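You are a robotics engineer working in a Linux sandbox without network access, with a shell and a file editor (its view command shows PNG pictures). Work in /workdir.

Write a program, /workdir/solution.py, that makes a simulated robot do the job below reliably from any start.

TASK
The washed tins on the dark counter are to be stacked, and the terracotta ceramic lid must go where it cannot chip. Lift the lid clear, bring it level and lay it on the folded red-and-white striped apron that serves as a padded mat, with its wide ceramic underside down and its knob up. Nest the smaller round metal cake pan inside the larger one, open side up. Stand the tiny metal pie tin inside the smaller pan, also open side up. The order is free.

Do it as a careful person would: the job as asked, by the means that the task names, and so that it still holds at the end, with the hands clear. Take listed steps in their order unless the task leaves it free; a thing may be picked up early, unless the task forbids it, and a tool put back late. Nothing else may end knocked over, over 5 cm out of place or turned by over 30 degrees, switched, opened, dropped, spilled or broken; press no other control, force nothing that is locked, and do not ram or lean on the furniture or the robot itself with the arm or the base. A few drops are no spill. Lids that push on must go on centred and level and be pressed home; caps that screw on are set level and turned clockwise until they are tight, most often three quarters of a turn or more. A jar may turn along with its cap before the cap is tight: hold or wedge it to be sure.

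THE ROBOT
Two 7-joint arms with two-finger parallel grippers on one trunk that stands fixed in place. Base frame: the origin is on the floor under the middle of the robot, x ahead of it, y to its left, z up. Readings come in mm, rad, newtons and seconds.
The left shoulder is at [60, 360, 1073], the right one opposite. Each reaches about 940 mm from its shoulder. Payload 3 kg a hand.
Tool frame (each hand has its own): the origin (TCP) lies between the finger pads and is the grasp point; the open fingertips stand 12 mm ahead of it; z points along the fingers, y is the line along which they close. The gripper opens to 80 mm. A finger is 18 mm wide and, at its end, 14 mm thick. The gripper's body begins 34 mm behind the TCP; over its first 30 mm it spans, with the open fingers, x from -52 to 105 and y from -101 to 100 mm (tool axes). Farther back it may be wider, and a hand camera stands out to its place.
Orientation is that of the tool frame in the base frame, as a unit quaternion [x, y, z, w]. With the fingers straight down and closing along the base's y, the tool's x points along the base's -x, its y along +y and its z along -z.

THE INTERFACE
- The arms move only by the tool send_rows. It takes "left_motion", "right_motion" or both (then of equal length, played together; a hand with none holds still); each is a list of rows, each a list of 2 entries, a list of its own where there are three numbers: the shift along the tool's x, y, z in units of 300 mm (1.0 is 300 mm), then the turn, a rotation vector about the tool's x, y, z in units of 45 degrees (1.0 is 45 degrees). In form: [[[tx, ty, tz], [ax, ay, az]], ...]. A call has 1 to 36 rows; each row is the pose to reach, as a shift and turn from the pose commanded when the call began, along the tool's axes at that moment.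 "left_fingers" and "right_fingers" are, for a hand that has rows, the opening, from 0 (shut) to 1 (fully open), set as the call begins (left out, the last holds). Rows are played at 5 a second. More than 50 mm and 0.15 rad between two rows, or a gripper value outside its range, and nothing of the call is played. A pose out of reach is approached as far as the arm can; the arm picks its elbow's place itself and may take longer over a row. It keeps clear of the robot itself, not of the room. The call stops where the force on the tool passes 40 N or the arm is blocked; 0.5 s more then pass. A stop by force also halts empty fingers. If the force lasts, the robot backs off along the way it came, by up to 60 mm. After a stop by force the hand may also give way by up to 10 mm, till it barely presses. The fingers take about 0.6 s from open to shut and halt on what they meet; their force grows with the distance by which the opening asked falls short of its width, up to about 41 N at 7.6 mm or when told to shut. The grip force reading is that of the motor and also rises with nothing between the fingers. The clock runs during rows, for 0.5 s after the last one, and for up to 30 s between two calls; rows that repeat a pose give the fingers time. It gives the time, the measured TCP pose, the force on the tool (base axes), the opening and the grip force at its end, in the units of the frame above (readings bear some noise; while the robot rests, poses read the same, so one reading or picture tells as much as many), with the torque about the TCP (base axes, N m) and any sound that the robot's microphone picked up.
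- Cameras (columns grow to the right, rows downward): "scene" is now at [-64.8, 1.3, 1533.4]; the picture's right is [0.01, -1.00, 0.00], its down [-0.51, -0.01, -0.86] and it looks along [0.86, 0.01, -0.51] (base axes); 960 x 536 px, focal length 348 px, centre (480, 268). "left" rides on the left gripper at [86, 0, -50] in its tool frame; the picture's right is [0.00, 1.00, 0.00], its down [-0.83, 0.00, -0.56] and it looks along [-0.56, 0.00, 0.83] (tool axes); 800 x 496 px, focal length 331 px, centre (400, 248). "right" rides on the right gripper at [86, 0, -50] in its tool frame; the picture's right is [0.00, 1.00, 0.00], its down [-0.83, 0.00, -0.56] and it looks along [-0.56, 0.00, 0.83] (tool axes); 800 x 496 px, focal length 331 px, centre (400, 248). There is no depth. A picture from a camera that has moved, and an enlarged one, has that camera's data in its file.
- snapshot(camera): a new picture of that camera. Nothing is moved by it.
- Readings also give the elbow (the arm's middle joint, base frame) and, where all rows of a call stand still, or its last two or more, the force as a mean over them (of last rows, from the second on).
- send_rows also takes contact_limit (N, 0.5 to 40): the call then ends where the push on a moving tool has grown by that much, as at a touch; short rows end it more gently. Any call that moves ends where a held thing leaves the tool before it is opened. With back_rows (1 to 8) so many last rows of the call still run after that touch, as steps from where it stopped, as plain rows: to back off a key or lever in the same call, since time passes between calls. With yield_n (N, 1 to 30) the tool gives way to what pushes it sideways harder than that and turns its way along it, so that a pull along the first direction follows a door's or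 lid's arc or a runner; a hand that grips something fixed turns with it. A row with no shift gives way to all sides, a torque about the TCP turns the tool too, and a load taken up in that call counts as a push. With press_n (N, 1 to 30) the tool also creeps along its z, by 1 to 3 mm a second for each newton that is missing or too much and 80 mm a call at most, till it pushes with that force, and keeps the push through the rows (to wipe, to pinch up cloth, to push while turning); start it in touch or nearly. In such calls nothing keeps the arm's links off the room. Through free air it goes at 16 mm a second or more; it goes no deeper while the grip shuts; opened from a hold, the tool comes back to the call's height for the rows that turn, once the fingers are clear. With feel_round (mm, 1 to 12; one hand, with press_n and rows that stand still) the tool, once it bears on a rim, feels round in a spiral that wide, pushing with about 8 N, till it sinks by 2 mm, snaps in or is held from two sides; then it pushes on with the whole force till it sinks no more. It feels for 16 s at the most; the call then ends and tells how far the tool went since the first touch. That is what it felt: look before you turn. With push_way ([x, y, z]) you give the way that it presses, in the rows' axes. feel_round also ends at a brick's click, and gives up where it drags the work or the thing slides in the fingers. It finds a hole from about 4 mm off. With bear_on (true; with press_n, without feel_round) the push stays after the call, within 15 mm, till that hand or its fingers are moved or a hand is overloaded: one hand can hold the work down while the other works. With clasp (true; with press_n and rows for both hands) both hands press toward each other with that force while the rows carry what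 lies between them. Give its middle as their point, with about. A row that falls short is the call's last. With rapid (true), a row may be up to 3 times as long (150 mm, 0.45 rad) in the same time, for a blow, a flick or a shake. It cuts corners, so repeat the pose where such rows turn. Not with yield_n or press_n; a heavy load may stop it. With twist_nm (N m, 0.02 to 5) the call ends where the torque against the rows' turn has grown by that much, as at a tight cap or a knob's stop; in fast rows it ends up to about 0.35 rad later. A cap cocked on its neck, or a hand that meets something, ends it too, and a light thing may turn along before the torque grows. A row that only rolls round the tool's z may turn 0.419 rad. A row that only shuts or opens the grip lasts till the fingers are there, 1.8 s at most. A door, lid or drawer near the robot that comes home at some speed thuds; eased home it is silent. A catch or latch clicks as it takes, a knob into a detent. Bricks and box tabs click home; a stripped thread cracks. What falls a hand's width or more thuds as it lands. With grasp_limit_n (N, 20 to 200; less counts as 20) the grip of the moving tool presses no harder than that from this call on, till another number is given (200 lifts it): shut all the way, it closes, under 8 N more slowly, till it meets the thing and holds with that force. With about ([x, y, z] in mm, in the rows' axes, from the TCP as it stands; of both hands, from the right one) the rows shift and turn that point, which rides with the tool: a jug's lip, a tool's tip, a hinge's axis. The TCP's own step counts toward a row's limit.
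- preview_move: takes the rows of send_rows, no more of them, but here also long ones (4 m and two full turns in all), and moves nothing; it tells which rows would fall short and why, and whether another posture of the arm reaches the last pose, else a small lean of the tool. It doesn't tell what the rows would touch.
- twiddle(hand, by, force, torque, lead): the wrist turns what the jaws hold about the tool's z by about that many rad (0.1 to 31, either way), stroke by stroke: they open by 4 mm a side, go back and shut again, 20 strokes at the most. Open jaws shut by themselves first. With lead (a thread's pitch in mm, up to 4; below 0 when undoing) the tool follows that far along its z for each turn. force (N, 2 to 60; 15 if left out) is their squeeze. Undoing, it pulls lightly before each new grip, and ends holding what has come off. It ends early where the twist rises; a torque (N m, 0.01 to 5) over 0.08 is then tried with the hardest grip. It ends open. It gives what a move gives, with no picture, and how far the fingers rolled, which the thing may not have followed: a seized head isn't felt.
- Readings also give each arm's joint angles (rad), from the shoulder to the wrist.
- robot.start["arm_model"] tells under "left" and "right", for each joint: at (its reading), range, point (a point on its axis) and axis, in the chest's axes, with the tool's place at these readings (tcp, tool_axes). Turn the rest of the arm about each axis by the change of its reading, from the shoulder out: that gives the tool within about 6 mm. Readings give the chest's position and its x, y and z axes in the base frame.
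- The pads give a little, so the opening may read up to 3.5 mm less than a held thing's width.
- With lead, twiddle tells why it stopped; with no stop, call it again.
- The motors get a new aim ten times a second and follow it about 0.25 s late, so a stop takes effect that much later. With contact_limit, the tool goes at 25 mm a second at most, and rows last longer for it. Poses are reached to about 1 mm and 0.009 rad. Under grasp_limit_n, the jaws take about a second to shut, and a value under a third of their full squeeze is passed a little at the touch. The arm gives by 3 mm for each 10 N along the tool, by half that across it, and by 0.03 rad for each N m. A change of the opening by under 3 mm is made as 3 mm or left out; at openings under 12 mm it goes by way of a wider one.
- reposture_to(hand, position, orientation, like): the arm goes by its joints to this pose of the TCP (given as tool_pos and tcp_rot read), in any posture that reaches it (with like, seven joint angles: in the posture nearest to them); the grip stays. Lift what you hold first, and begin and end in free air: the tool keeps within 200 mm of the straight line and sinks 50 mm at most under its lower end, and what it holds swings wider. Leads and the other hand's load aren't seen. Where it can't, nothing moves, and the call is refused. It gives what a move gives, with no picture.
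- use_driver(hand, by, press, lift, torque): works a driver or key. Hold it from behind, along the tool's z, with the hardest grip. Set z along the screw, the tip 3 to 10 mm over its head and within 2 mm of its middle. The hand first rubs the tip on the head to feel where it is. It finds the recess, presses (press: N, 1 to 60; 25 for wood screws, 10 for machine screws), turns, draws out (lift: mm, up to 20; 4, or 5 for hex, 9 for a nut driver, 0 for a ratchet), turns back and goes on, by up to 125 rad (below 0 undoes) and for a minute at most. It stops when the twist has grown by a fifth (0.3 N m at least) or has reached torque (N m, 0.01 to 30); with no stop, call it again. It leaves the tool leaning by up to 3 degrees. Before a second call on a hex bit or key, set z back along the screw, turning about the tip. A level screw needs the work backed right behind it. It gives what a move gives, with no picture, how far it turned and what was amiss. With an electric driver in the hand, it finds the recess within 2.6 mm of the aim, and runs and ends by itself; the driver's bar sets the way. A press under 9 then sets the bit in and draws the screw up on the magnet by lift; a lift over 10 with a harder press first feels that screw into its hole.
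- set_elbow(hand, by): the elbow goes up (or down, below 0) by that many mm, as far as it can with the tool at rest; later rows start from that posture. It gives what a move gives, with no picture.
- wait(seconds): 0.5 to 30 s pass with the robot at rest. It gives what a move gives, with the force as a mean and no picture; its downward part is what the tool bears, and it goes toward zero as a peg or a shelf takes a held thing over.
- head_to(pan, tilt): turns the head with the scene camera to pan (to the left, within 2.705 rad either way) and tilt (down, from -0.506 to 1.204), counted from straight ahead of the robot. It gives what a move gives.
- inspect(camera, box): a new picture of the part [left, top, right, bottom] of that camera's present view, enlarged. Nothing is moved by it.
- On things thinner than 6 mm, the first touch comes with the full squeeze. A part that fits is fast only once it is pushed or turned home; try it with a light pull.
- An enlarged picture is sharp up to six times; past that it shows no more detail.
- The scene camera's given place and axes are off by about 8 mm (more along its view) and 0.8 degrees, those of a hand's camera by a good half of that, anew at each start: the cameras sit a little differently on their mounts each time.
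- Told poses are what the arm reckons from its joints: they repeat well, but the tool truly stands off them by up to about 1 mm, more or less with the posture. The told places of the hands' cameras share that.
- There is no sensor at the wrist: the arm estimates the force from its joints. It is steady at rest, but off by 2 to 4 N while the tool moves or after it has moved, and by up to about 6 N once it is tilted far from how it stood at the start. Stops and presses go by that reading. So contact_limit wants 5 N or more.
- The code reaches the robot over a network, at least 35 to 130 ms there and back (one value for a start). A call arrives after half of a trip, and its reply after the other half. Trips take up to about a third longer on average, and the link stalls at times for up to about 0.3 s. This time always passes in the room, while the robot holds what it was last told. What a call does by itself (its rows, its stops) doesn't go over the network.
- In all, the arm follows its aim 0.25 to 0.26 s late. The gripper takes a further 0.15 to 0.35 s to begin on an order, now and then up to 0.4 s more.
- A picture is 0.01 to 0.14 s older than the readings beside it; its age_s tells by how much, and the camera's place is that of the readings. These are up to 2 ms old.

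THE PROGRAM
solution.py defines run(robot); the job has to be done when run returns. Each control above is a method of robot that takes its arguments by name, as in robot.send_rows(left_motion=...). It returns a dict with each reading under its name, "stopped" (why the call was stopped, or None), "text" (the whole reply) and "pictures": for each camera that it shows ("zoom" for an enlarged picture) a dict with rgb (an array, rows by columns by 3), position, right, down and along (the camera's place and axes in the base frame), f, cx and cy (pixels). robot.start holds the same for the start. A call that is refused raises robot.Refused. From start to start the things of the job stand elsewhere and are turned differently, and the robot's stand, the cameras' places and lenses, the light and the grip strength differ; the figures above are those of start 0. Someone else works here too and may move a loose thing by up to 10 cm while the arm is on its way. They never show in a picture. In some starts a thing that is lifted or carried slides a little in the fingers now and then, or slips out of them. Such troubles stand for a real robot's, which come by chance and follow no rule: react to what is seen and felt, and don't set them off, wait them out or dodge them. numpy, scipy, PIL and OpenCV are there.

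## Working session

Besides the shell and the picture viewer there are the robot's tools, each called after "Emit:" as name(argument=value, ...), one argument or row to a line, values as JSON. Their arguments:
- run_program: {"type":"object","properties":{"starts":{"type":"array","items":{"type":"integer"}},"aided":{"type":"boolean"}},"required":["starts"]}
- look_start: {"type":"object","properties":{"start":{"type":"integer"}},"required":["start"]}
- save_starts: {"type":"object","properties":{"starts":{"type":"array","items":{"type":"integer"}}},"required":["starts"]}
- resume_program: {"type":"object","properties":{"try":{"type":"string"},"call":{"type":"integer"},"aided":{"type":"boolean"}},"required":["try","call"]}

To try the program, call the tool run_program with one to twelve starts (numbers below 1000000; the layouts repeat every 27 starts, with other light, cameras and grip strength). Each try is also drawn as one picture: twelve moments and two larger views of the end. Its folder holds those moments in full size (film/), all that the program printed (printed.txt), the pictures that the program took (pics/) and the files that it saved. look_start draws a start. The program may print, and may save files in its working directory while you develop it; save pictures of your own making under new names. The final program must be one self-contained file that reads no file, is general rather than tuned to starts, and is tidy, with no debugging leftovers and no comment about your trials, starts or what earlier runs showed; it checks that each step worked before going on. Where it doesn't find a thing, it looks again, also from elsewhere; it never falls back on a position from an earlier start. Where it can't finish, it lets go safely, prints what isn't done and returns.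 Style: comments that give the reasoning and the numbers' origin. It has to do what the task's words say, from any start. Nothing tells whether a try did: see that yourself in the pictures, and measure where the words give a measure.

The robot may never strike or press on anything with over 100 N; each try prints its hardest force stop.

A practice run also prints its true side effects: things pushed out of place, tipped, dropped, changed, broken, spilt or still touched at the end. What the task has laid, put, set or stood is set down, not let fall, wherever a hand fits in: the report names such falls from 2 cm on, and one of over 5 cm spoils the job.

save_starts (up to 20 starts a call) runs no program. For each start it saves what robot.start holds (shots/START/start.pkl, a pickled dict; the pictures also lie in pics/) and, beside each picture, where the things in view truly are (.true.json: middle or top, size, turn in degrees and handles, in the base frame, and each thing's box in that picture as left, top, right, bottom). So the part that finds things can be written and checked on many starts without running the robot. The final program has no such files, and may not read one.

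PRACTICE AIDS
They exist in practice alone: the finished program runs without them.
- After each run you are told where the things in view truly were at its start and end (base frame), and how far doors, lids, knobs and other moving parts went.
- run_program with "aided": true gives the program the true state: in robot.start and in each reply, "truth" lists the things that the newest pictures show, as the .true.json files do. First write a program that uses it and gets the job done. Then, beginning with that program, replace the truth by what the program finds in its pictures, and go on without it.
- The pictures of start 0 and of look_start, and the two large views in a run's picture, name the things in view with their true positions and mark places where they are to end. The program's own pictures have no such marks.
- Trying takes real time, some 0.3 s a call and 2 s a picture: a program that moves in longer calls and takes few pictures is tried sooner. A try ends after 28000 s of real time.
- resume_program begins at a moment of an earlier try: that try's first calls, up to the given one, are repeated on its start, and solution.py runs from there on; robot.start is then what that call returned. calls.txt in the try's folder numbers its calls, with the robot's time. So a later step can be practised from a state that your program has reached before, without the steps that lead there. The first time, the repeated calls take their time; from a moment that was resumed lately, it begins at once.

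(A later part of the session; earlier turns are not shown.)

```bash
cd /workdir && grep -v "rows . [0-9]* {} " runs/007_start29/dev.txt | sed -e "s/{'contact_limit': 6}/CL/; s/ \[\]$//; s/the force on the tool changed by as much as was asked.*/TOUCH/" | cut -c1-190 | grep -v '   fit' | head -130
```

```text
[22] calibrate 95s [array([-1.1,  3.9, -6. , -7.8, -1.6,  2.5]), array([-2. , -9.9, -8.6,  1.7,  7.9, -6.9])]
[24] survey 6s wall 1013.5 end -479.0 tub [680.6 386.6 902. ] apron Mat(foot=array([ 878.5, -369. ,  925. ]), yaw=15)
     lid [ 644.  -101.6  965.2] tilt 3.6 err [-0.7 -0.6 -0.9] true tilt 3
     large pan [ 639.  -101.6  904.2] tilt 0.3 err [-1.  -0.7 -0.8] true tilt 0
     small pan [655.4 120.  904.6] tilt 0.5 err [-0.8 -1.  -0.4] true tilt 0
     pie tin [816.3 -18.7 904.9] tilt 0.7 err [-0.8 -0.8 -0.6] true tilt 0
[24] plan lid ('right', [0.46, 0.45, -0.77], array([ 878.5, -369. ,  925. ]), -59, 17)
[27]   rows r 10 CL [640.9, -102.1, 1046.8] F [-0.1, 0.9, -0.1] w 80.0 
[29]   rows r 8 CL [641.0, -102.3, 1012.1] F [-0.2, -0.6, -0.3] w 80.0 
[29] reach_for 16s lid [ 643.8 -102.   964.6] tilt 3.8 err [-0.9 -1.3 -1.5] true tilt 3
[30]   rows r 6 {'right_fingers': 0.0, 'grasp_limit_n': 200} [641.0, -102.3, 1012.2] F [-0.6, -0.1, 0.0] w 33.1 
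[33] see_held 0s lid [ 644.2 -102.7  985.8] tilt 3.7 err [-0.3 -2.6 -2.2] true tilt 3
[33] see_goal 0s [ 878.5 -363.   925. ]
[36] see_held 0s lid [ 880.1 -364.3  986.2] tilt 3.0 err [ 0.5 -1.7 -1.8] true tilt 2
[36] see_goal 0s [ 881.5 -369.   925. ]
[38]   rows r 11 CL [879.4, -365.7, 985.1] F [0.7, 1.9, -2.9] w 33.1 
[39]   rows r 10 CL [879.2, -365.9, 971.8] F [1.5, 0.7, -2.5] w 33.1 stopped in row 8 (right hand): TOUCH
[40]   rows r 5 CL [878.8, -366.3, 971.4] F [1.4, 1.2, -2.5] w 33.1 stopped in row 4 (right hand): TOUCH
[42] see_held 0s lid [ 880.3 -368.3  923.2] tilt 2.1 err [-0.2 -2.1 -2.8] true tilt 0
[42] lower 21s True
[43]   rows r 6 {'right_fingers': 1.0, 'grasp_limit_n': 200} [878.8, -365.7, 970.4] F [-0.1, 0.5, -1.7] w 80.0 
[44]   rows r 7 CL [859.0, -359.5, 992.9] F [0.8, -0.4, -2.6] w 80.0 
[45] move 78s lid
[48] survey 8s wall 1013.5 end -479.0 tub [680.3 386.9 902.1] apron Mat(foot=array([ 878.5, -369. ,  925. ]), yaw=15)
     lid [ 879.2 -368.   924.5] tilt 1.1 err [-1.5 -1.4 -0.6] true tilt 0
     large pan [ 639.4 -101.7  904.5] tilt 0.4 err [-0.8 -0.8 -0.5] true tilt 0
     small pan [655.3 120.1 904.4] tilt 0.4 err [-0.9 -0.9 -0.6] true tilt 0
     pie tin [816.4 -18.8 904.5] tilt 0.9 err [-0.8 -0.8 -1. ] true tilt 0
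[48] plan small pan ('left', [0.15, -0.06, -0.99], array([ 639.4, -101.7,  908.5]), -8, 20)
[50]   rows l 6 {'left_fingers': 0.45} [584.0, 147.7, 1022.2] F [-0.2, 0.6, 0.3] w 35.8 
[52]   rows l 10 CL [585.0, 147.6, 981.9] F [-0.1, 0.7, 0.9] w 35.8 
[54]   rows l 8 CL [584.9, 148.2, 947.9] F [-0.5, 0.4, 0.5] w 35.8 
[54] reach_for 21s small pan [655.9 119.2 904.3] tilt 0.2 err [-0.2 -1.8 -0.7] true tilt 0
[55]   rows l 6 {'left_fingers': 0.0, 'grasp_limit_n': 200} [585.8, 148.2, 946.8] F [-0.3, 0.4, 1.0] w 2.9 
[58] see_held 0s small pan [649.8 114.6 991.1] tilt 1.3 err [-1.3  3.1 -0.9] true tilt 2
[58] see_goal 0s [ 644.7 -103.8  908.5]
[61] see_held 0s small pan [ 644.1 -108.4  987.2] tilt 2.4 err [-1.1 -1.4  0.2] true tilt 3
[61] see_goal 0s [ 643.7 -106.1  908.5]
[63]   rows l 15 CL [585.5, -60.2, 961.2] F [0.5, -0.4, -0.2] w 2.9 
[64]   rows l 10 CL [585.7, -60.2, 950.3] F [0.5, 0.3, 0.9] w 2.9 stopped in row 7 (left hand): TOUCH
[65]   rows l 6 CL [585.6, -60.1, 950.3] F [0.6, 0.4, 1.0] w 2.9 stopped in row 3 (left hand): TOUCH
[67] see_held 0s small pan [ 643.8 -106.2  909. ] tilt 0.7 err [-1.5 -1.3  0. ] true tilt 0
[67] lower 24s True
[68]   rows l 6 {'left_fingers': 0.1875, 'grasp_limit_n': 200} [585.7, -60.2, 950.6] F [0.7, -0.6, 2.0] w 14.7 
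[69]   rows l 8 CL [582.2, -58.4, 980.0] F [0.7, 0.4, 0.5] w 14.7 
[70] move 84s small pan
[72]   rows l 6 {'left_fingers': 1.0} [570.0, 177.4, 1295.5] F [-0.8, -0.6, -0.7] w 80.0 
[74] survey 15s wall 1013.5 end -479.0 tub [680.3 386.9 902.3] apron Mat(foot=array([ 878.5, -369. ,  925. ]), yaw=15)
     lid [ 879.2 -367.9  924.6] tilt 1.0 err [-1.5 -1.2 -0.4] true tilt 0
     large pan [636.  -99.  904.5] tilt 0.4 err [-1.2 -0.2 -0.5] true tilt 0
     small pan [ 643.2 -104.2  908.4] tilt 1.0 err [-1.3 -0.3 -0.6] true tilt 0
     pie tin [816.3 -18.9 904.5] tilt 0.9 err [-0.9 -1.  -1. ] true tilt 0
[74] plan pie tin None
[74] plan pie tin ('right', [0.37, -0.04, -0.93], array([658.5, 111. , 905. ]), 49, 15)
[77]   rows r 10 CL [816.3, -18.2, 964.5] F [0.3, 0.2, -1.7] w 80.0 
[79]   rows r 8 CL [816.5, -18.7, 930.0] F [-0.3, 0.6, -1.3] w 80.0 
[79] reach_for 31s pie tin [816.  -18.4 904. ] tilt 0.2 err [-0.9 -0.4 -1.5] true tilt 0
[80]   rows r 6 {'right_fingers': 0.0, 'grasp_limit_n': 20} [816.4, -18.5, 930.0] F [0.2, -0.1, -1.0] w 65.8 
[83] see_held 0s pie tin [815.4 -18.5 924.2] tilt 0.7 err [-1.5 -0.4 -1.3] true tilt 0
[83] see_goal 0s [658.5 111.  905. ]
[86] see_held 0s pie tin [659.  109.5 927.1] tilt 4.1 err [-1.  -2.7 -0.5] true tilt 1
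[86] see_goal 0s [658.5 111.  905. ]
[87]   rows r 14 CL [659.3, 111.5, 1014.7] F [-0.6, -0.9, -3.2] w 65.8 
[88]   rows r 23 CL [718.2, 62.9, 1015.1] F [-1.4, 1.0, -1.2] w 65.8 
[89]   rows r 23 CL [776.2, 14.4, 1014.5] F [-1.0, 0.7, -2.0] w 65.8 
[90]   rows r 16 CL [816.8, -18.8, 1014.5] F [0.0, -0.9, -2.3] w 65.8 
[91]   rows r 23 CL [817.3, -18.7, 949.5] F [0.2, 0.4, -0.2] w 65.8 
[92]   rows r 11 CL [816.5, -18.7, 930.1] F [-0.7, 0.7, -2.0] w 65.8 stopped in row 10 (right hand): TOUCH
[93]   rows r 5 CL [816.6, -18.8, 929.9] F [0.1, 0.3, -2.1] w 65.8 stopped in row 4 (right hand): TOUCH
[94]   rows r 6 {'right_fingers': 1.0, 'grasp_limit_n': 200} [816.6, -18.7, 929.9] F [-0.1, 0.5, -2.0] w 79.8 
[95]   rows r 8 CL [805.3, -17.9, 957.4] F [0.4, -0.1, -3.6] w 79.8 
[96] move RAISED Setback('no clear way for the right arm')
[99] survey 10s wall 1013.5 end -479.0 tub [680.5 386.8 902.3] apron Mat(foot=array([ 878.5, -369. ,  925. ]), yaw=15)
     lid [ 879.3 -368.   924.3] tilt 1.1 err [-1.4 -1.4 -0.7] true tilt 0
     large pan [636.1 -99.1 904.4] tilt 0.3 err [-1.  -0.2 -0.6] true tilt 0
     small pan [ 643.3 -104.1  908.3] tilt 1.0 err [-1.2 -0.2 -0.7] true tilt 0
     pie tin [816.4 -19.5 904.6] tilt 0.6 err [-0.8 -1.5 -0.9] true tilt 0
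[99] plan pie tin None
[99] plan pie tin ('right', [0.37, -0.04, -0.93], array([658.5, 111. , 905. ]), 49, 15)
[102]   rows r 10 CL [816.4, -19.3, 964.8] F [-0.1, 1.2, -0.3] w 79.8 
[104]   rows r 10 CL [816.2, -19.2, 1005.1] F [0.5, -0.3, -2.5] w 79.8 
[104] reach_for RAISED Setback('the pie tin is no longer where it was')
[104] move RAISED Setback('the pie tin is no longer where it was')
[108] survey 16s wall 1015.0 end -479.0 tub [680.4 386.8 902.2] apron Mat(foot=array([ 877., -369.,  925.]), yaw=15)
     lid [ 879.5 -368.   924.3] tilt 1.1 err [-1.3 -1.5 -0.7] true tilt 0
     large pan [636.3 -99.  904.5] tilt 0.4 err [-0.9 -0.2 -0.5] true tilt 0
     small pan [ 643.3 -104.1  908.4] tilt 0.8 err [-1.1 -0.2 -0.6] true tilt 0
     pie tin [769.4  -0.6 904.7] tilt 0.5 err [-0.7 -0.7 -0.8] true tilt 0
[108] plan pie tin None
[108] plan pie tin ('left', [-0.18, -0.59, -0.79], array([620., 111., 905.]), -32, 12)
[113]   rows l 10 CL [769.5, -0.1, 960.3] F [1.2, 0.3, 2.3] w 80.0 
[115]   rows l 8 CL [770.2, -0.2, 925.3] F [2.3, -0.7, 0.8] w 80.0 
[115] reach_for 61s pie tin [770.    0.3 903.8] tilt 0.2 err [-0.   0.3 -1.7] true tilt 0
[116]   rows l 6 {'left_fingers': 0.0, 'grasp_limit_n': 20} [770.1, -0.2, 925.4] F [2.6, -0.8, 1.1] w 66.9 
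[119] see_held 0s pie tin [770.4   1.2 924.3] tilt 1.6 err [ 0.1  1.  -2.3] true tilt 0
[119] see_goal 0s [620. 111. 905.]
[122] see_held 0s pie tin [620.4 111.4 924.2] tilt 0.3 err [ 0.3  0.4 -1.3] true tilt 1
[122] see_goal 0s [620. 111. 905.]
[124]   rows l 3 CL [619.7, 110.1, 939.2] F [1.1, 0.4, 1.8] w 66.9 
[125]   rows l 10 CL [619.4, 110.4, 925.8] F [0.5, 0.1, 2.1] w 66.9 stopped in row 8 (left hand): TOUCH
[126]   rows l 5 CL [619.5, 110.3, 925.8] F [1.0, -0.2, 1.8] w 66.9 stopped in row 2 (left hand): TOUCH
[128] see_held 0s pie tin [619.5 110.9 903.9] tilt 0.9 err [ 0.4  0.8 -1.6] true tilt 1
[128] lower 16s True
[129]   rows l 6 {'left_fingers': 1.0, 'grasp_limit_n': 200} [619.5, 110.3, 925.8] F [1.0, -0.1, 1.3] w 79.8 
[130]   rows l 7 CL [634.1, 122.8, 948.7] F [0.9, 0.6, 0.7] w 79.8 
[131] move 127s pie tin
[136] survey 31s wall 1013.5 end -480.5 tub [680.6 386.8 902.1] apron Mat(foot=array([ 878.5, -367.5,  925. ]), yaw=15)
     lid [ 879.6 -367.9  924.2] tilt 1.0 err [-1.3 -1.4 -0.8] true tilt 0
     large pan [636.3 -98.9 904.5] tilt 0.4 err [-0.9 -0.1 -0.5] true tilt 0
     small pan [ 643.4 -103.9  908.4] tilt 1.1 err [-1.1  0.  -0.6] true tilt 0
     pie tin [618.4 109.4 905.2] tilt 0.6 err [-0.7 -0.6 -0.3] true tilt 0
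[136] plan pie tin ('left', [0.0, 0.0, -1.0], array([ 643.4, -103.9,  912.4]), -7, 16)
[139]   rows l 10 CL [618.3, 109.1, 965.5] F [0.4, -0.7, 0.9] w 79.8 
[141]   rows l 9 CL [618.2, 108.6, 929.8] F [0.0, 1.2, 1.0] w 79.8 
[141] reach_for 24s pie tin [617.6 109.3 904.4] tilt 0.4 err [-1.3 -0.8 -1.1] true tilt 0
[142]   rows l 6 {'left_fingers': 0.0, 'grasp_limit_n': 20} [618.1, 108.7, 929.8] F [0.1, 1.2, 1.1] w 61.6 
[145] see_held 0s pie tin [618.  107.5 988.8] tilt 0.1 err [ 0.1 -1.4  0.3] true tilt 0
[145] see_goal 0s [ 643.3 -105.1  912.4]
[148] see_held 0s pie tin [ 642.1 -103.6  986.9] tilt 0.5 err [-1.8 -0.6 -0.6] true tilt 0
[148] see_goal 0s [ 643.5 -100.1  912.4]
[150]   rows l 14 CL [645.3, -100.8, 950.3] F [-0.1, -0.1, 1.3] w 61.6 
[151]   rows l 11 CL [644.2, -100.1, 938.1] F [-0.4, 0.7, 1.2] w 61.6 stopped in row 8 (left hand): TOUCH
[152]   rows l 6 CL [644.3, -100.2, 938.1] F [0.1, 0.5, 1.0] w 61.6 stopped in row 4 (left hand): TOUCH
[154] see_held 0s pie tin [ 643.7 -100.7  913.1] tilt 0.3 err [-1.3 -0.8 -0.4] true tilt 0
[154] lower 26s True
[155]   rows l 6 {'left_fingers': 1.0, 'grasp_limit_n': 200} [644.3, -100.2, 938.1] F [0.0, 0.5, 0.8] w 79.5 
[156]   rows l 8 CL [644.4, -100.0, 967.9] F [0.3, 0.8, 0.2] w 79.5 
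[157] move 94s pie tin
[160] survey 10s wall 1013.5 end -480.5 tub [680.1 387.  902.2] apron Mat(foot=array([ 878.5, -370.5,  925. ]), yaw=15)
     lid [ 879.2 -368.   924.5] tilt 1.1 err [-1.5 -1.5 -0.5] true tilt 0
```

```bash
cd /workdir && cat build.sh && wc -l src/* && cat src/1_base.py src/2_vision.py
```

```text
#!/bin/bash
# build.sh [tail]  ->  solution.py
cd /workdir; cat src/[0-9]_*.py $1 > solution.py; python3 -m py_compile solution.py && wc -l solution.py
  112 src/1_base.py
  290 src/2_vision.py
  267 src/3_arm.py
  131 src/4_plan.py
  347 src/5_job.py
 1147 total
"""Lay the terracotta lid on the apron, nest the cake pans and stand the pie tin in them.

The hand cameras look down on the counter from two posts, and the outline of each thing is
fitted to the edges in both pictures. The first thing that is not where it belongs is then
moved: it is looked at again from close by before the grip, looked at in the hand and over
its goal, levelled, and set down by touch. A new survey follows every move, so a thing that
slipped or that someone shifted is simply taken up again. Every path is first tried on a
model of the arms and the room. Lengths are in mm, in the base frame.
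"""
import copy
import itertools
from collections import namedtuple

import cv2
import numpy as np
from scipy.spatial.distance import cdist
from scipy.spatial.transform import Rotation

AHEAD, LEFT, UP = np.eye(3)
SIDES = {"left": 1, "right": -1}

# The furniture, measured from pictures. Its place is found anew at each start.
COUNTER = 905.0         # height of the top
COUNTER_DEPTH = 515.0   # from the wall to the front edge
CABINET_DEPTH = 193.0   # from the wall to the tips of the drawers' knobs
CABINET_FOOT = 1225.0
CABINET_END = 565.0     # its left side, from the counter's right end

# The folded apron is all but square; it lies 20 thick.
APRON_HALF = 100.0
APRON_TOP = COUNTER + 20.0

Pose = namedtuple("Pose", "at axes")     # of a tool: TCP, and its axes as columns
Place = namedtuple("Place", "foot axis")  # of a round thing: middle of its underside, up axis
Mat = namedtuple("Mat", "foot yaw")      # of the apron: middle of its top, turn


class Setback(Exception):
    """A step did not work out; another survey and another try may mend it."""


def unit(v):
    return v / np.linalg.norm(v, axis=-1, keepdims=True)


def turn(vector):
    """The matrix of a rotation vector."""
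    return cv2.Rodrigues(np.asarray(vector, float))[0]


def turn_vector(matrix):
    return cv2.Rodrigues(matrix)[0].ravel()


def yawed(degrees):
    return turn(UP * np.radians(degrees))


def leaning(axis):
    """The shortest turn that takes the vertical to this axis."""
    pivot = np.array([-axis[1], axis[0], 0.0])
    sine = np.linalg.norm(pivot)
    return turn(pivot * np.arctan2(sine, axis[2]) / max(sine, 1e-9))


def tilt_of(place):
    return np.degrees(np.arccos(min(1.0, place.axis[2])))


def apart(a, b):
    """The level distance between two points."""
    return float(np.hypot(a[0] - b[0], a[1] - b[1]))


def standing(x, y, z):
    return Place(np.array([x, y, z], float), UP)


def circle(radius, height, count=96):
    angle = np.arange(count) * 2 * np.pi / count
    return np.c_[radius * np.cos(angle), radius * np.sin(angle), np.full(count, height)]


def rounded_box(half_x, half_y, height):
    """A tub's outline: a superellipse of the fifth order."""
    ray = circle(1.0, 0.0)
    length = (np.abs(ray[:, :2] / [half_x, half_y]) ** 5).sum(axis=1, keepdims=True) ** -0.2
    return ray * length + UP * height


class Shape:
    """A thing as the cameras see it: the rings that can form its outline.

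    look names the picture channel in which it stands out; grain is how far off a guess may
    be and still lie on its rim band, which sets the step of the search.
    """

    def __init__(self, name, radius, height, rings, look="light", grain=3.0):
        self.name, self.radius, self.height = name, radius, height
        self.rings, self.look, self.grain = np.array(rings), look, grain
        self.tangents = unit(np.roll(rings[0], -1, 0) - np.roll(rings[0], 1, 0))


# Sizes as measured in close pictures. The lid's skirt narrows upward, so either its lower
# or its upper edge is the outline, by the way it is looked at.
LID = Shape("lid", 96.0, 54.0, [circle(96.3, 0.5), circle(90.6, 12.2)], "clay", 8.0)
LARGE = Shape("large pan", 104.0, 62.0, [circle(103.7, 61.4)])
SMALL = Shape("small pan", 84.0, 52.0, [circle(83.7, 51.6)])
TIN = Shape("pie tin", 34.0, 23.0, [circle(33.9, 23.1)])
TUB_HALF, TUB_CORNER = (98.5, 88.0), 35.0
TUB = Shape("cocoa tub", 110.0, 186.0, [rounded_box(*TUB_HALF, height) for height in (176.5, 184.0)], grain=5.0)
PAN_FLOOR = 4.0   # thickness of either pan's bottom


# ---------------------------------------------------------------------------- seeing

class View:
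    """One picture with its camera; pixels that something covers read as NaN.

    error is the camera's mounting error in its own axes (shift, then turn); blockers are
    the robot's parts as balls (x, y, z, radius).
    """

    def __init__(self, picture, side, error, blockers):
        told = np.array([picture["right"], picture["down"], picture["along"]], float)
        self.side = side
        self.eye = np.asarray(picture["position"], float) + error[:3] @ told
        self.axes = turn(error[3:]).T @ told
        self.f = picture["f"]
        self.centre = np.array([picture["cx"], picture["cy"]]) - 0.5
        rgb = cv2.GaussianBlur(picture["rgb"].astype(np.float32), (0, 0), 0.8)
        r, g, b = cv2.split(rgb)
        # Both the lid and the apron are strongly red, but green exceeds blue by about 0.27
        # of that in the terracotta and by nothing in the cloth, whatever the light.
        vivid = r - np.maximum(g, b) > 0.38 * (r + 10)
        self.orange = vivid & (g - b > 0.15 * (r - b))
        self.red = vivid & (g - b < 0.12 * (r - b))
        self.channels = {
            "light": np.log((r + g + b) / 3 + 25),
            "clay": np.clip(np.minimum(r - g, 2.7 * (g - b)) / 50, 0, 1.3),
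        }
        self.covered = self.shadow_of_balls(blockers)

    def shadow_of_balls(self, balls):
        rows, columns = self.red.shape
        u, v = np.meshgrid(np.arange(2, columns, 4), np.arange(2, rows, 4))
        rays = unit(np.dstack([u - self.centre[0], v - self.centre[1], np.full(u.shape, self.f)]))
        offset = (balls[:, :3] - self.eye) @ self.axes.T
        distance = np.linalg.norm(offset, axis=1)
        outside = distance > balls[:, 3] + 12   # leaves out the camera's own housing
        graze = np.sqrt(distance[outside] ** 2 - balls[outside, 3] ** 2)
        hit = (np.float32(rays) @ np.float32(offset[outside] / graze[:, None]).T > 1).any(axis=2)
        return cv2.resize(np.uint8(hit), (columns, rows), interpolation=cv2.INTER_NEAREST) > 0

    def shadow_of(self, shape, place, margin=2.0):
        """The pixels in which this thing shows."""
        hull = np.vstack([circle(0.87 * shape.radius, 0.0, 24),
                          circle(shape.radius + margin, shape.rings[-1, 0, 2], 24)])
        points = place.foot + hull @ leaning(place.axis).T
        points = points[(points - self.eye) @ self.axes[2] > 10]
        mask = np.zeros(self.red.shape, np.uint8)
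        if len(points) > 2:
            cv2.fillConvexPoly(mask, cv2.convexHull(np.int32(self.pixels(points))), 1)
        return mask > 0

    def pixels(self, points):
        local = np.float32(points - self.eye) @ np.float32(self.axes.T)
        depth = np.maximum(local[..., 2:], 1e-2)
        return np.float32(self.centre) + np.float32(self.f) * local[..., :2] / depth

    def image(self, channel, hidden=False):
        return np.where(self.covered | hidden, np.float32("nan"), np.float32(channel))

    def sample(self, image, points):
        """The image's values at a two-dimensional array of points in the room."""
        return cv2.remap(image, np.clip(self.pixels(points), -9, 9999), None, cv2.INTER_LINEAR,
                         borderValue=float("nan"))


class Sighting:
    """A fitted place, with the edges that bear it out.

    slopes and misses are, for each such edge, how it moves with the five numbers of a place
    and how far it lies off; share is their part of the outline in view, extent their number
    in whole outlines.
    """

    def __init__(self, place, slopes, misses, share, extent):
        self.place, self.slopes, self.misses = place, slopes, misses
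        self.share, self.extent = share, extent

    @property
    def sure(self):
        return self.share > 0.6 and self.extent > 0.3


def numbers_of(place):
    return np.r_[place.foot, place.axis[:2]]


def place_of(numbers):
    lean = numbers[3:] / max(1.0, np.linalg.norm(numbers[3:]) / 0.95)
    return Place(numbers[:3], np.r_[lean, np.sqrt(1 - lean @ lean)])


def outline(shape, place, eye):
    """The thing's outline from this eye, and at each point the outward way across it."""
    frame = leaning(place.axis)
    rings = place.foot + shape.rings @ frame.T
    rays = unit(rings - eye)
    outward = unit(np.cross(rays[0], shape.tangents @ frame.T))
    outermost = np.argmax((rays * outward).sum(axis=2), axis=0)
    return rings[outermost, np.arange(len(outward))], outward


def edges_near(shape, place, view, image, reach):
    """For each outline point in view: its slopes, and the three best edges within reach."""
    points, outward = outline(shape, place, view.eye)
    pixel = (points - view.eye) @ view.axes[2] / view.f
    half_step = np.maximum(0.4, 1.3 * pixel)
    offsets = np.linspace(-reach, reach, 101)
    inner, outer = (view.sample(image, points[:, None] + outward[:, None]
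                                * (offsets + sign * half_step[:, None])[..., None])
                    for sign in (-1, 1))
    seen = np.isfinite(inner - outer)[:, 50]
    drop = np.nan_to_num(inner - outer)[seen]
    # A rim is mostly lighter than what lies round it; the reverse counts for less.
    strength = np.maximum(drop, -0.6 * drop) if shape.look == "light" else np.maximum(drop, 0)
    strength[:, 1:-1] *= (strength[:, 1:-1] >= strength[:, :-2]) & (strength[:, 1:-1] > strength[:, 2:])
    strength[:, [0, -1]] = 0
    best = np.argsort(-strength, axis=1)[:, :3]
    # Grain makes steps of up to 0.05; any step above 0.25 is a plain edge.
    weights = np.clip((np.take_along_axis(strength, best, 1) - 0.05) / 0.2, 0, 1)
    found = offsets[best]
    if shape.look == "light":   # its logarithm draws an edge up to a pixel toward the dark side
        found = found - np.clip(np.take_along_axis(drop, best, 1), -1, 1) * 0.8 * pixel[seen, None]
    pivots = np.cross(points - place.foot, outward)
    return np.c_[outward, pivots[:, 1], -pivots[:, 0]][seen], found, weights


def fit(shape, guess, views, spread, reach=12.0, hidden=None):
    """Fit a thing's place to the edges in the views.

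    spread tells how far the guess may be off: sideways, in height, and in tilt (rad).
    Rims come with other edges close beside them, so the first round tries many small sets
    of edges and keeps the place that most others agree with; least squares does the rest.
    """
    images = [view.image(view.channels[shape.look], hidden(view) if hidden else False)
              for view in views]
    firmness = 0.5 / np.array(spread, float)[[0, 0, 1, 2, 2]]   # an edge is good to 0.5 mm
    prior = np.diag(firmness ** 2)
    numbers = numbers_of(guess)
    random = np.random.default_rng(0)
    for window in (reach, min(reach, 5.0), 3.0):
        found = [edges_near(shape, place_of(numbers), view, image, window)
                 for view, image in zip(views, images)]
        slopes, offsets, weights = (np.vstack(part) for part in zip(*found))
        if np.count_nonzero(weights) < 12:
            return Sighting(guess, slopes[:0], np.zeros(0), 0.0, 0.0)
        back = numbers_of(guess) - numbers
        step = np.zeros(5)
        if window > 3.0:
            drawn = random.choice(weights.size, (500, 6), p=weights.ravel() / weights.sum(dtype=float))
            rows = slopes[drawn // 3]
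            steps = np.linalg.solve(
                rows.transpose(0, 2, 1) @ rows + prior,
                (np.einsum("nij,ni->nj", rows, offsets.ravel()[drawn]) + prior @ back)[..., None])[..., 0]
            steps[0] = 0
            agreement = weights * np.exp(-0.5 * (((steps @ slopes.T)[..., None] - offsets) / 1.2) ** 2)
            step = steps[np.argmax(agreement.max(axis=2).sum(axis=1)
                                   - 4 * (((steps - back) * firmness) ** 2).sum(axis=1))]
        for tolerance in (1.8, 1.3, 1.0, 1.0):
            misses = offsets - (slopes @ step)[:, None]
            trust = weights * np.exp(-0.5 * (misses / tolerance) ** 2)
            chosen = np.arange(len(trust)), trust.argmax(axis=1)
            # Neighbouring edges err together: five count as one.
            weighted = slopes.T * trust[chosen] / 5
            step = np.linalg.solve(weighted @ slopes + prior, weighted @ offsets[chosen] + prior @ back)
        numbers = numbers + step
    misses = offsets[chosen] - slopes @ step
    good = (np.abs(misses) < 1.4) & (weights[chosen] > 0.15)
    return Sighting(place_of(numbers), slopes[good], misses[good], good.mean(),
                    good.sum() / len(shape.tangents))


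def candidates(shape, views, area, stances, hidden=None, either=False, count=4):
    """The places in an area (x from, to, y from, to) where a rim is likeliest.

    stances lists the heights and axes to try. A place scores by how much lighter it is just
    inside its rim than just outside; with either, darker counts too.
    """
    x, y = np.meshgrid(np.arange(area[0], area[1], shape.grain),
                       np.arange(area[2], area[3], shape.grain), indexing="ij")
    images = [view.image(view.channels[shape.look], hidden(view) if hidden else False)
              for view in views]
    ring = shape.rings[0, ::4]
    across = shape.grain * unit(ring * [1, 1, 0])
    scores = np.zeros((len(stances),) + x.shape, np.float32)
    for score, (height, axis) in zip(scores, stances):
        feet = np.dstack([x, y, np.full(x.shape, height)])
        frame = leaning(axis)
        for view, image in zip(views, images):
            for inner, outer in zip((ring - across) @ frame.T, (ring + across) @ frame.T):
                drop = np.nan_to_num(view.sample(image, feet + inner) - view.sample(image, feet + outer))
                score += np.tanh((np.abs(drop) if either else drop) / 0.35)
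    places = []
    for _ in range(count):
        k, i, j = np.unravel_index(scores.argmax(), scores.shape)
        places.append(Place(np.array([x[i, j], y[i, j], stances[k][0]]), stances[k][1]))
        scores[:, max(0, i - 3):i + 4, max(0, j - 3):j + 4] = -99
    return places


def best_fit(shape, guesses, views, spread, hidden=None):
    """The best sure sighting that grows from any of the guesses, or None."""
    sightings = [fit(shape, guess, views, spread, hidden=hidden) for guess in guesses]
    return max((s for s in sightings if s.sure), key=lambda s: s.share ** 3 * s.extent, default=None)


def find_apron(views, area, hidden, near=None):
    """Lay a square over the red cloth, so that it takes in no pixel that is plainly not cloth.

    Covered pixels count for nothing, so the corners that show round the lid are enough.
    """
    cell = 3.0
    x, y = np.meshgrid(np.arange(area[0] - 100, area[1] + 50, cell),
                       np.arange(area[2] - 100, area[3], cell), indexing="ij")
    top = np.dstack([x, y, np.full(x.shape, APRON_TOP - 4)])
    evidence = np.zeros(x.shape, np.float32)
    for view in views:
        lid = cv2.dilate(np.uint8(view.orange), np.ones((5, 5))) > 0
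        red = view.sample(view.image(view.red, lid | hidden(view)), top)
        # Closing over 15 mm takes in the white stripes.
        cloth = cv2.morphologyEx(np.uint8(red > 0.5), cv2.MORPH_CLOSE, np.ones((5, 5)))
        evidence += np.where(np.isnan(red), 0, 2 * np.float32(cloth) - 1)
    u, v = np.meshgrid(*[np.arange(-48, 49) * cell] * 2, indexing="ij")
    # Where the evidence leaves play, the place known so far decides.
    pull = 0.0 if near is None else 0.3 * np.hypot(x - near.foot[0], y - near.foot[1])
    best_score, best = -np.inf, None
    for yaw in range(0, 90, 3):
        c, s = np.cos(np.radians(yaw)), np.sin(np.radians(yaw))
        square = np.maximum(np.abs(c * u + s * v), np.abs(c * v - s * u)) < APRON_HALF
        score = cv2.filter2D(evidence, -1, np.float32(square), borderType=cv2.BORDER_CONSTANT) - pull
        at = np.unravel_index(score.argmax(), score.shape)
        if score[at] > best_score:
            best_score, best = score[at], Mat(np.array([x[at], y[at], APRON_TOP]), yaw)
    return best if best_score * cell ** 2 > 800 else None   # about half of one corner


def counter_edge(views, line, way, span):
    """How far along way from this line of points the dark top ends, or None."""
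    distances = np.arange(span[0], span[1], 1.5)
    points = line[None] + distances[:, None, None] * way
    drops = []
    for view in views:
        cloth = cv2.dilate(np.uint8(view.red | view.orange), np.ones((11, 11))) > 0
        image = view.image(view.channels["light"], cloth)
        # The least of three steps: a grout line or a soft sheen does not pass all of them.
        drops.append(np.min([view.sample(image, points + way * gap) - view.sample(image, points - way * gap)
                             for gap in (3, 9, 18)], axis=0))
    score = np.tanh(np.nan_to_num(np.hstack(drops)) / 0.4).sum(axis=1)
    return distances[score.argmax()] if score.max() > 0.25 * len(line) else None


def mounting_errors(sightings):
    """How each hand camera truly sits, from sightings of the same things from many sides.

    sightings lists (view, shape, sighting). A mounting error moves all that a view shows
    rigidly, and differently as the hand turns, so the errors and the things' true places
    come out of one linear fit. Pan and tin stand level on the counter, which fixes heights.
    """
    shapes = list({shape.name: shape for _, shape, _ in sightings}.values())
    size = 12 + 5 * len(shapes)
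    # A camera is off by about 3 mm and 0.005 rad along each axis.
    rows = [np.eye(size)[:12] / np.tile([3, 3, 3, 0.005, 0.005, 0.005], 2)[:, None]]
    aims = [np.zeros(12)]
    for k, shape in enumerate(shapes):
        if shape is not LID:
            firm = 1 / np.array([0.5, 0.005, 0.005])
            rows.append(np.eye(size)[14 + 5 * k:17 + 5 * k] * firm[:, None])
            aims.append(np.array([COUNTER, 0, 0]) * firm)
    known = len(rows)
    for view, shape, sighting in sightings:
        foot, axis = sighting.place
        motion = np.zeros((5, 6))
        motion[:3, :3] = view.axes.T
        motion[:3, 3:] = np.cross(view.axes, foot - view.eye).T
        motion[3:, 3:] = np.cross(view.axes, axis).T[:2]
        block = np.zeros((len(sighting.slopes), size))
        camera, thing = 6 * list(SIDES).index(view.side), 12 + 5 * shapes.index(shape)
        block[:, camera:camera + 6] = -sighting.slopes @ motion
        block[:, thing:thing + 5] = sighting.slopes
        rows.append(block)
        aims.append(sighting.misses + sighting.slopes @ numbers_of(sighting.place))
    # A thing that was shifted between two pictures leaves large misses, and fades out.
    weights = np.ones(len(rows))
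    for _ in range(12):
        solution = np.linalg.lstsq(np.vstack([w * r for w, r in zip(weights, rows)]),
                                   np.concatenate([w * a for w, a in zip(weights, aims)]), rcond=None)[0]
        weights[known:] = [1 / (1 + np.mean((r @ solution - a) ** 2) / 1.5)
                           for r, a in zip(rows[known:], aims[known:])]
    return dict(zip(SIDES, solution[:12].reshape(2, 6)))
```

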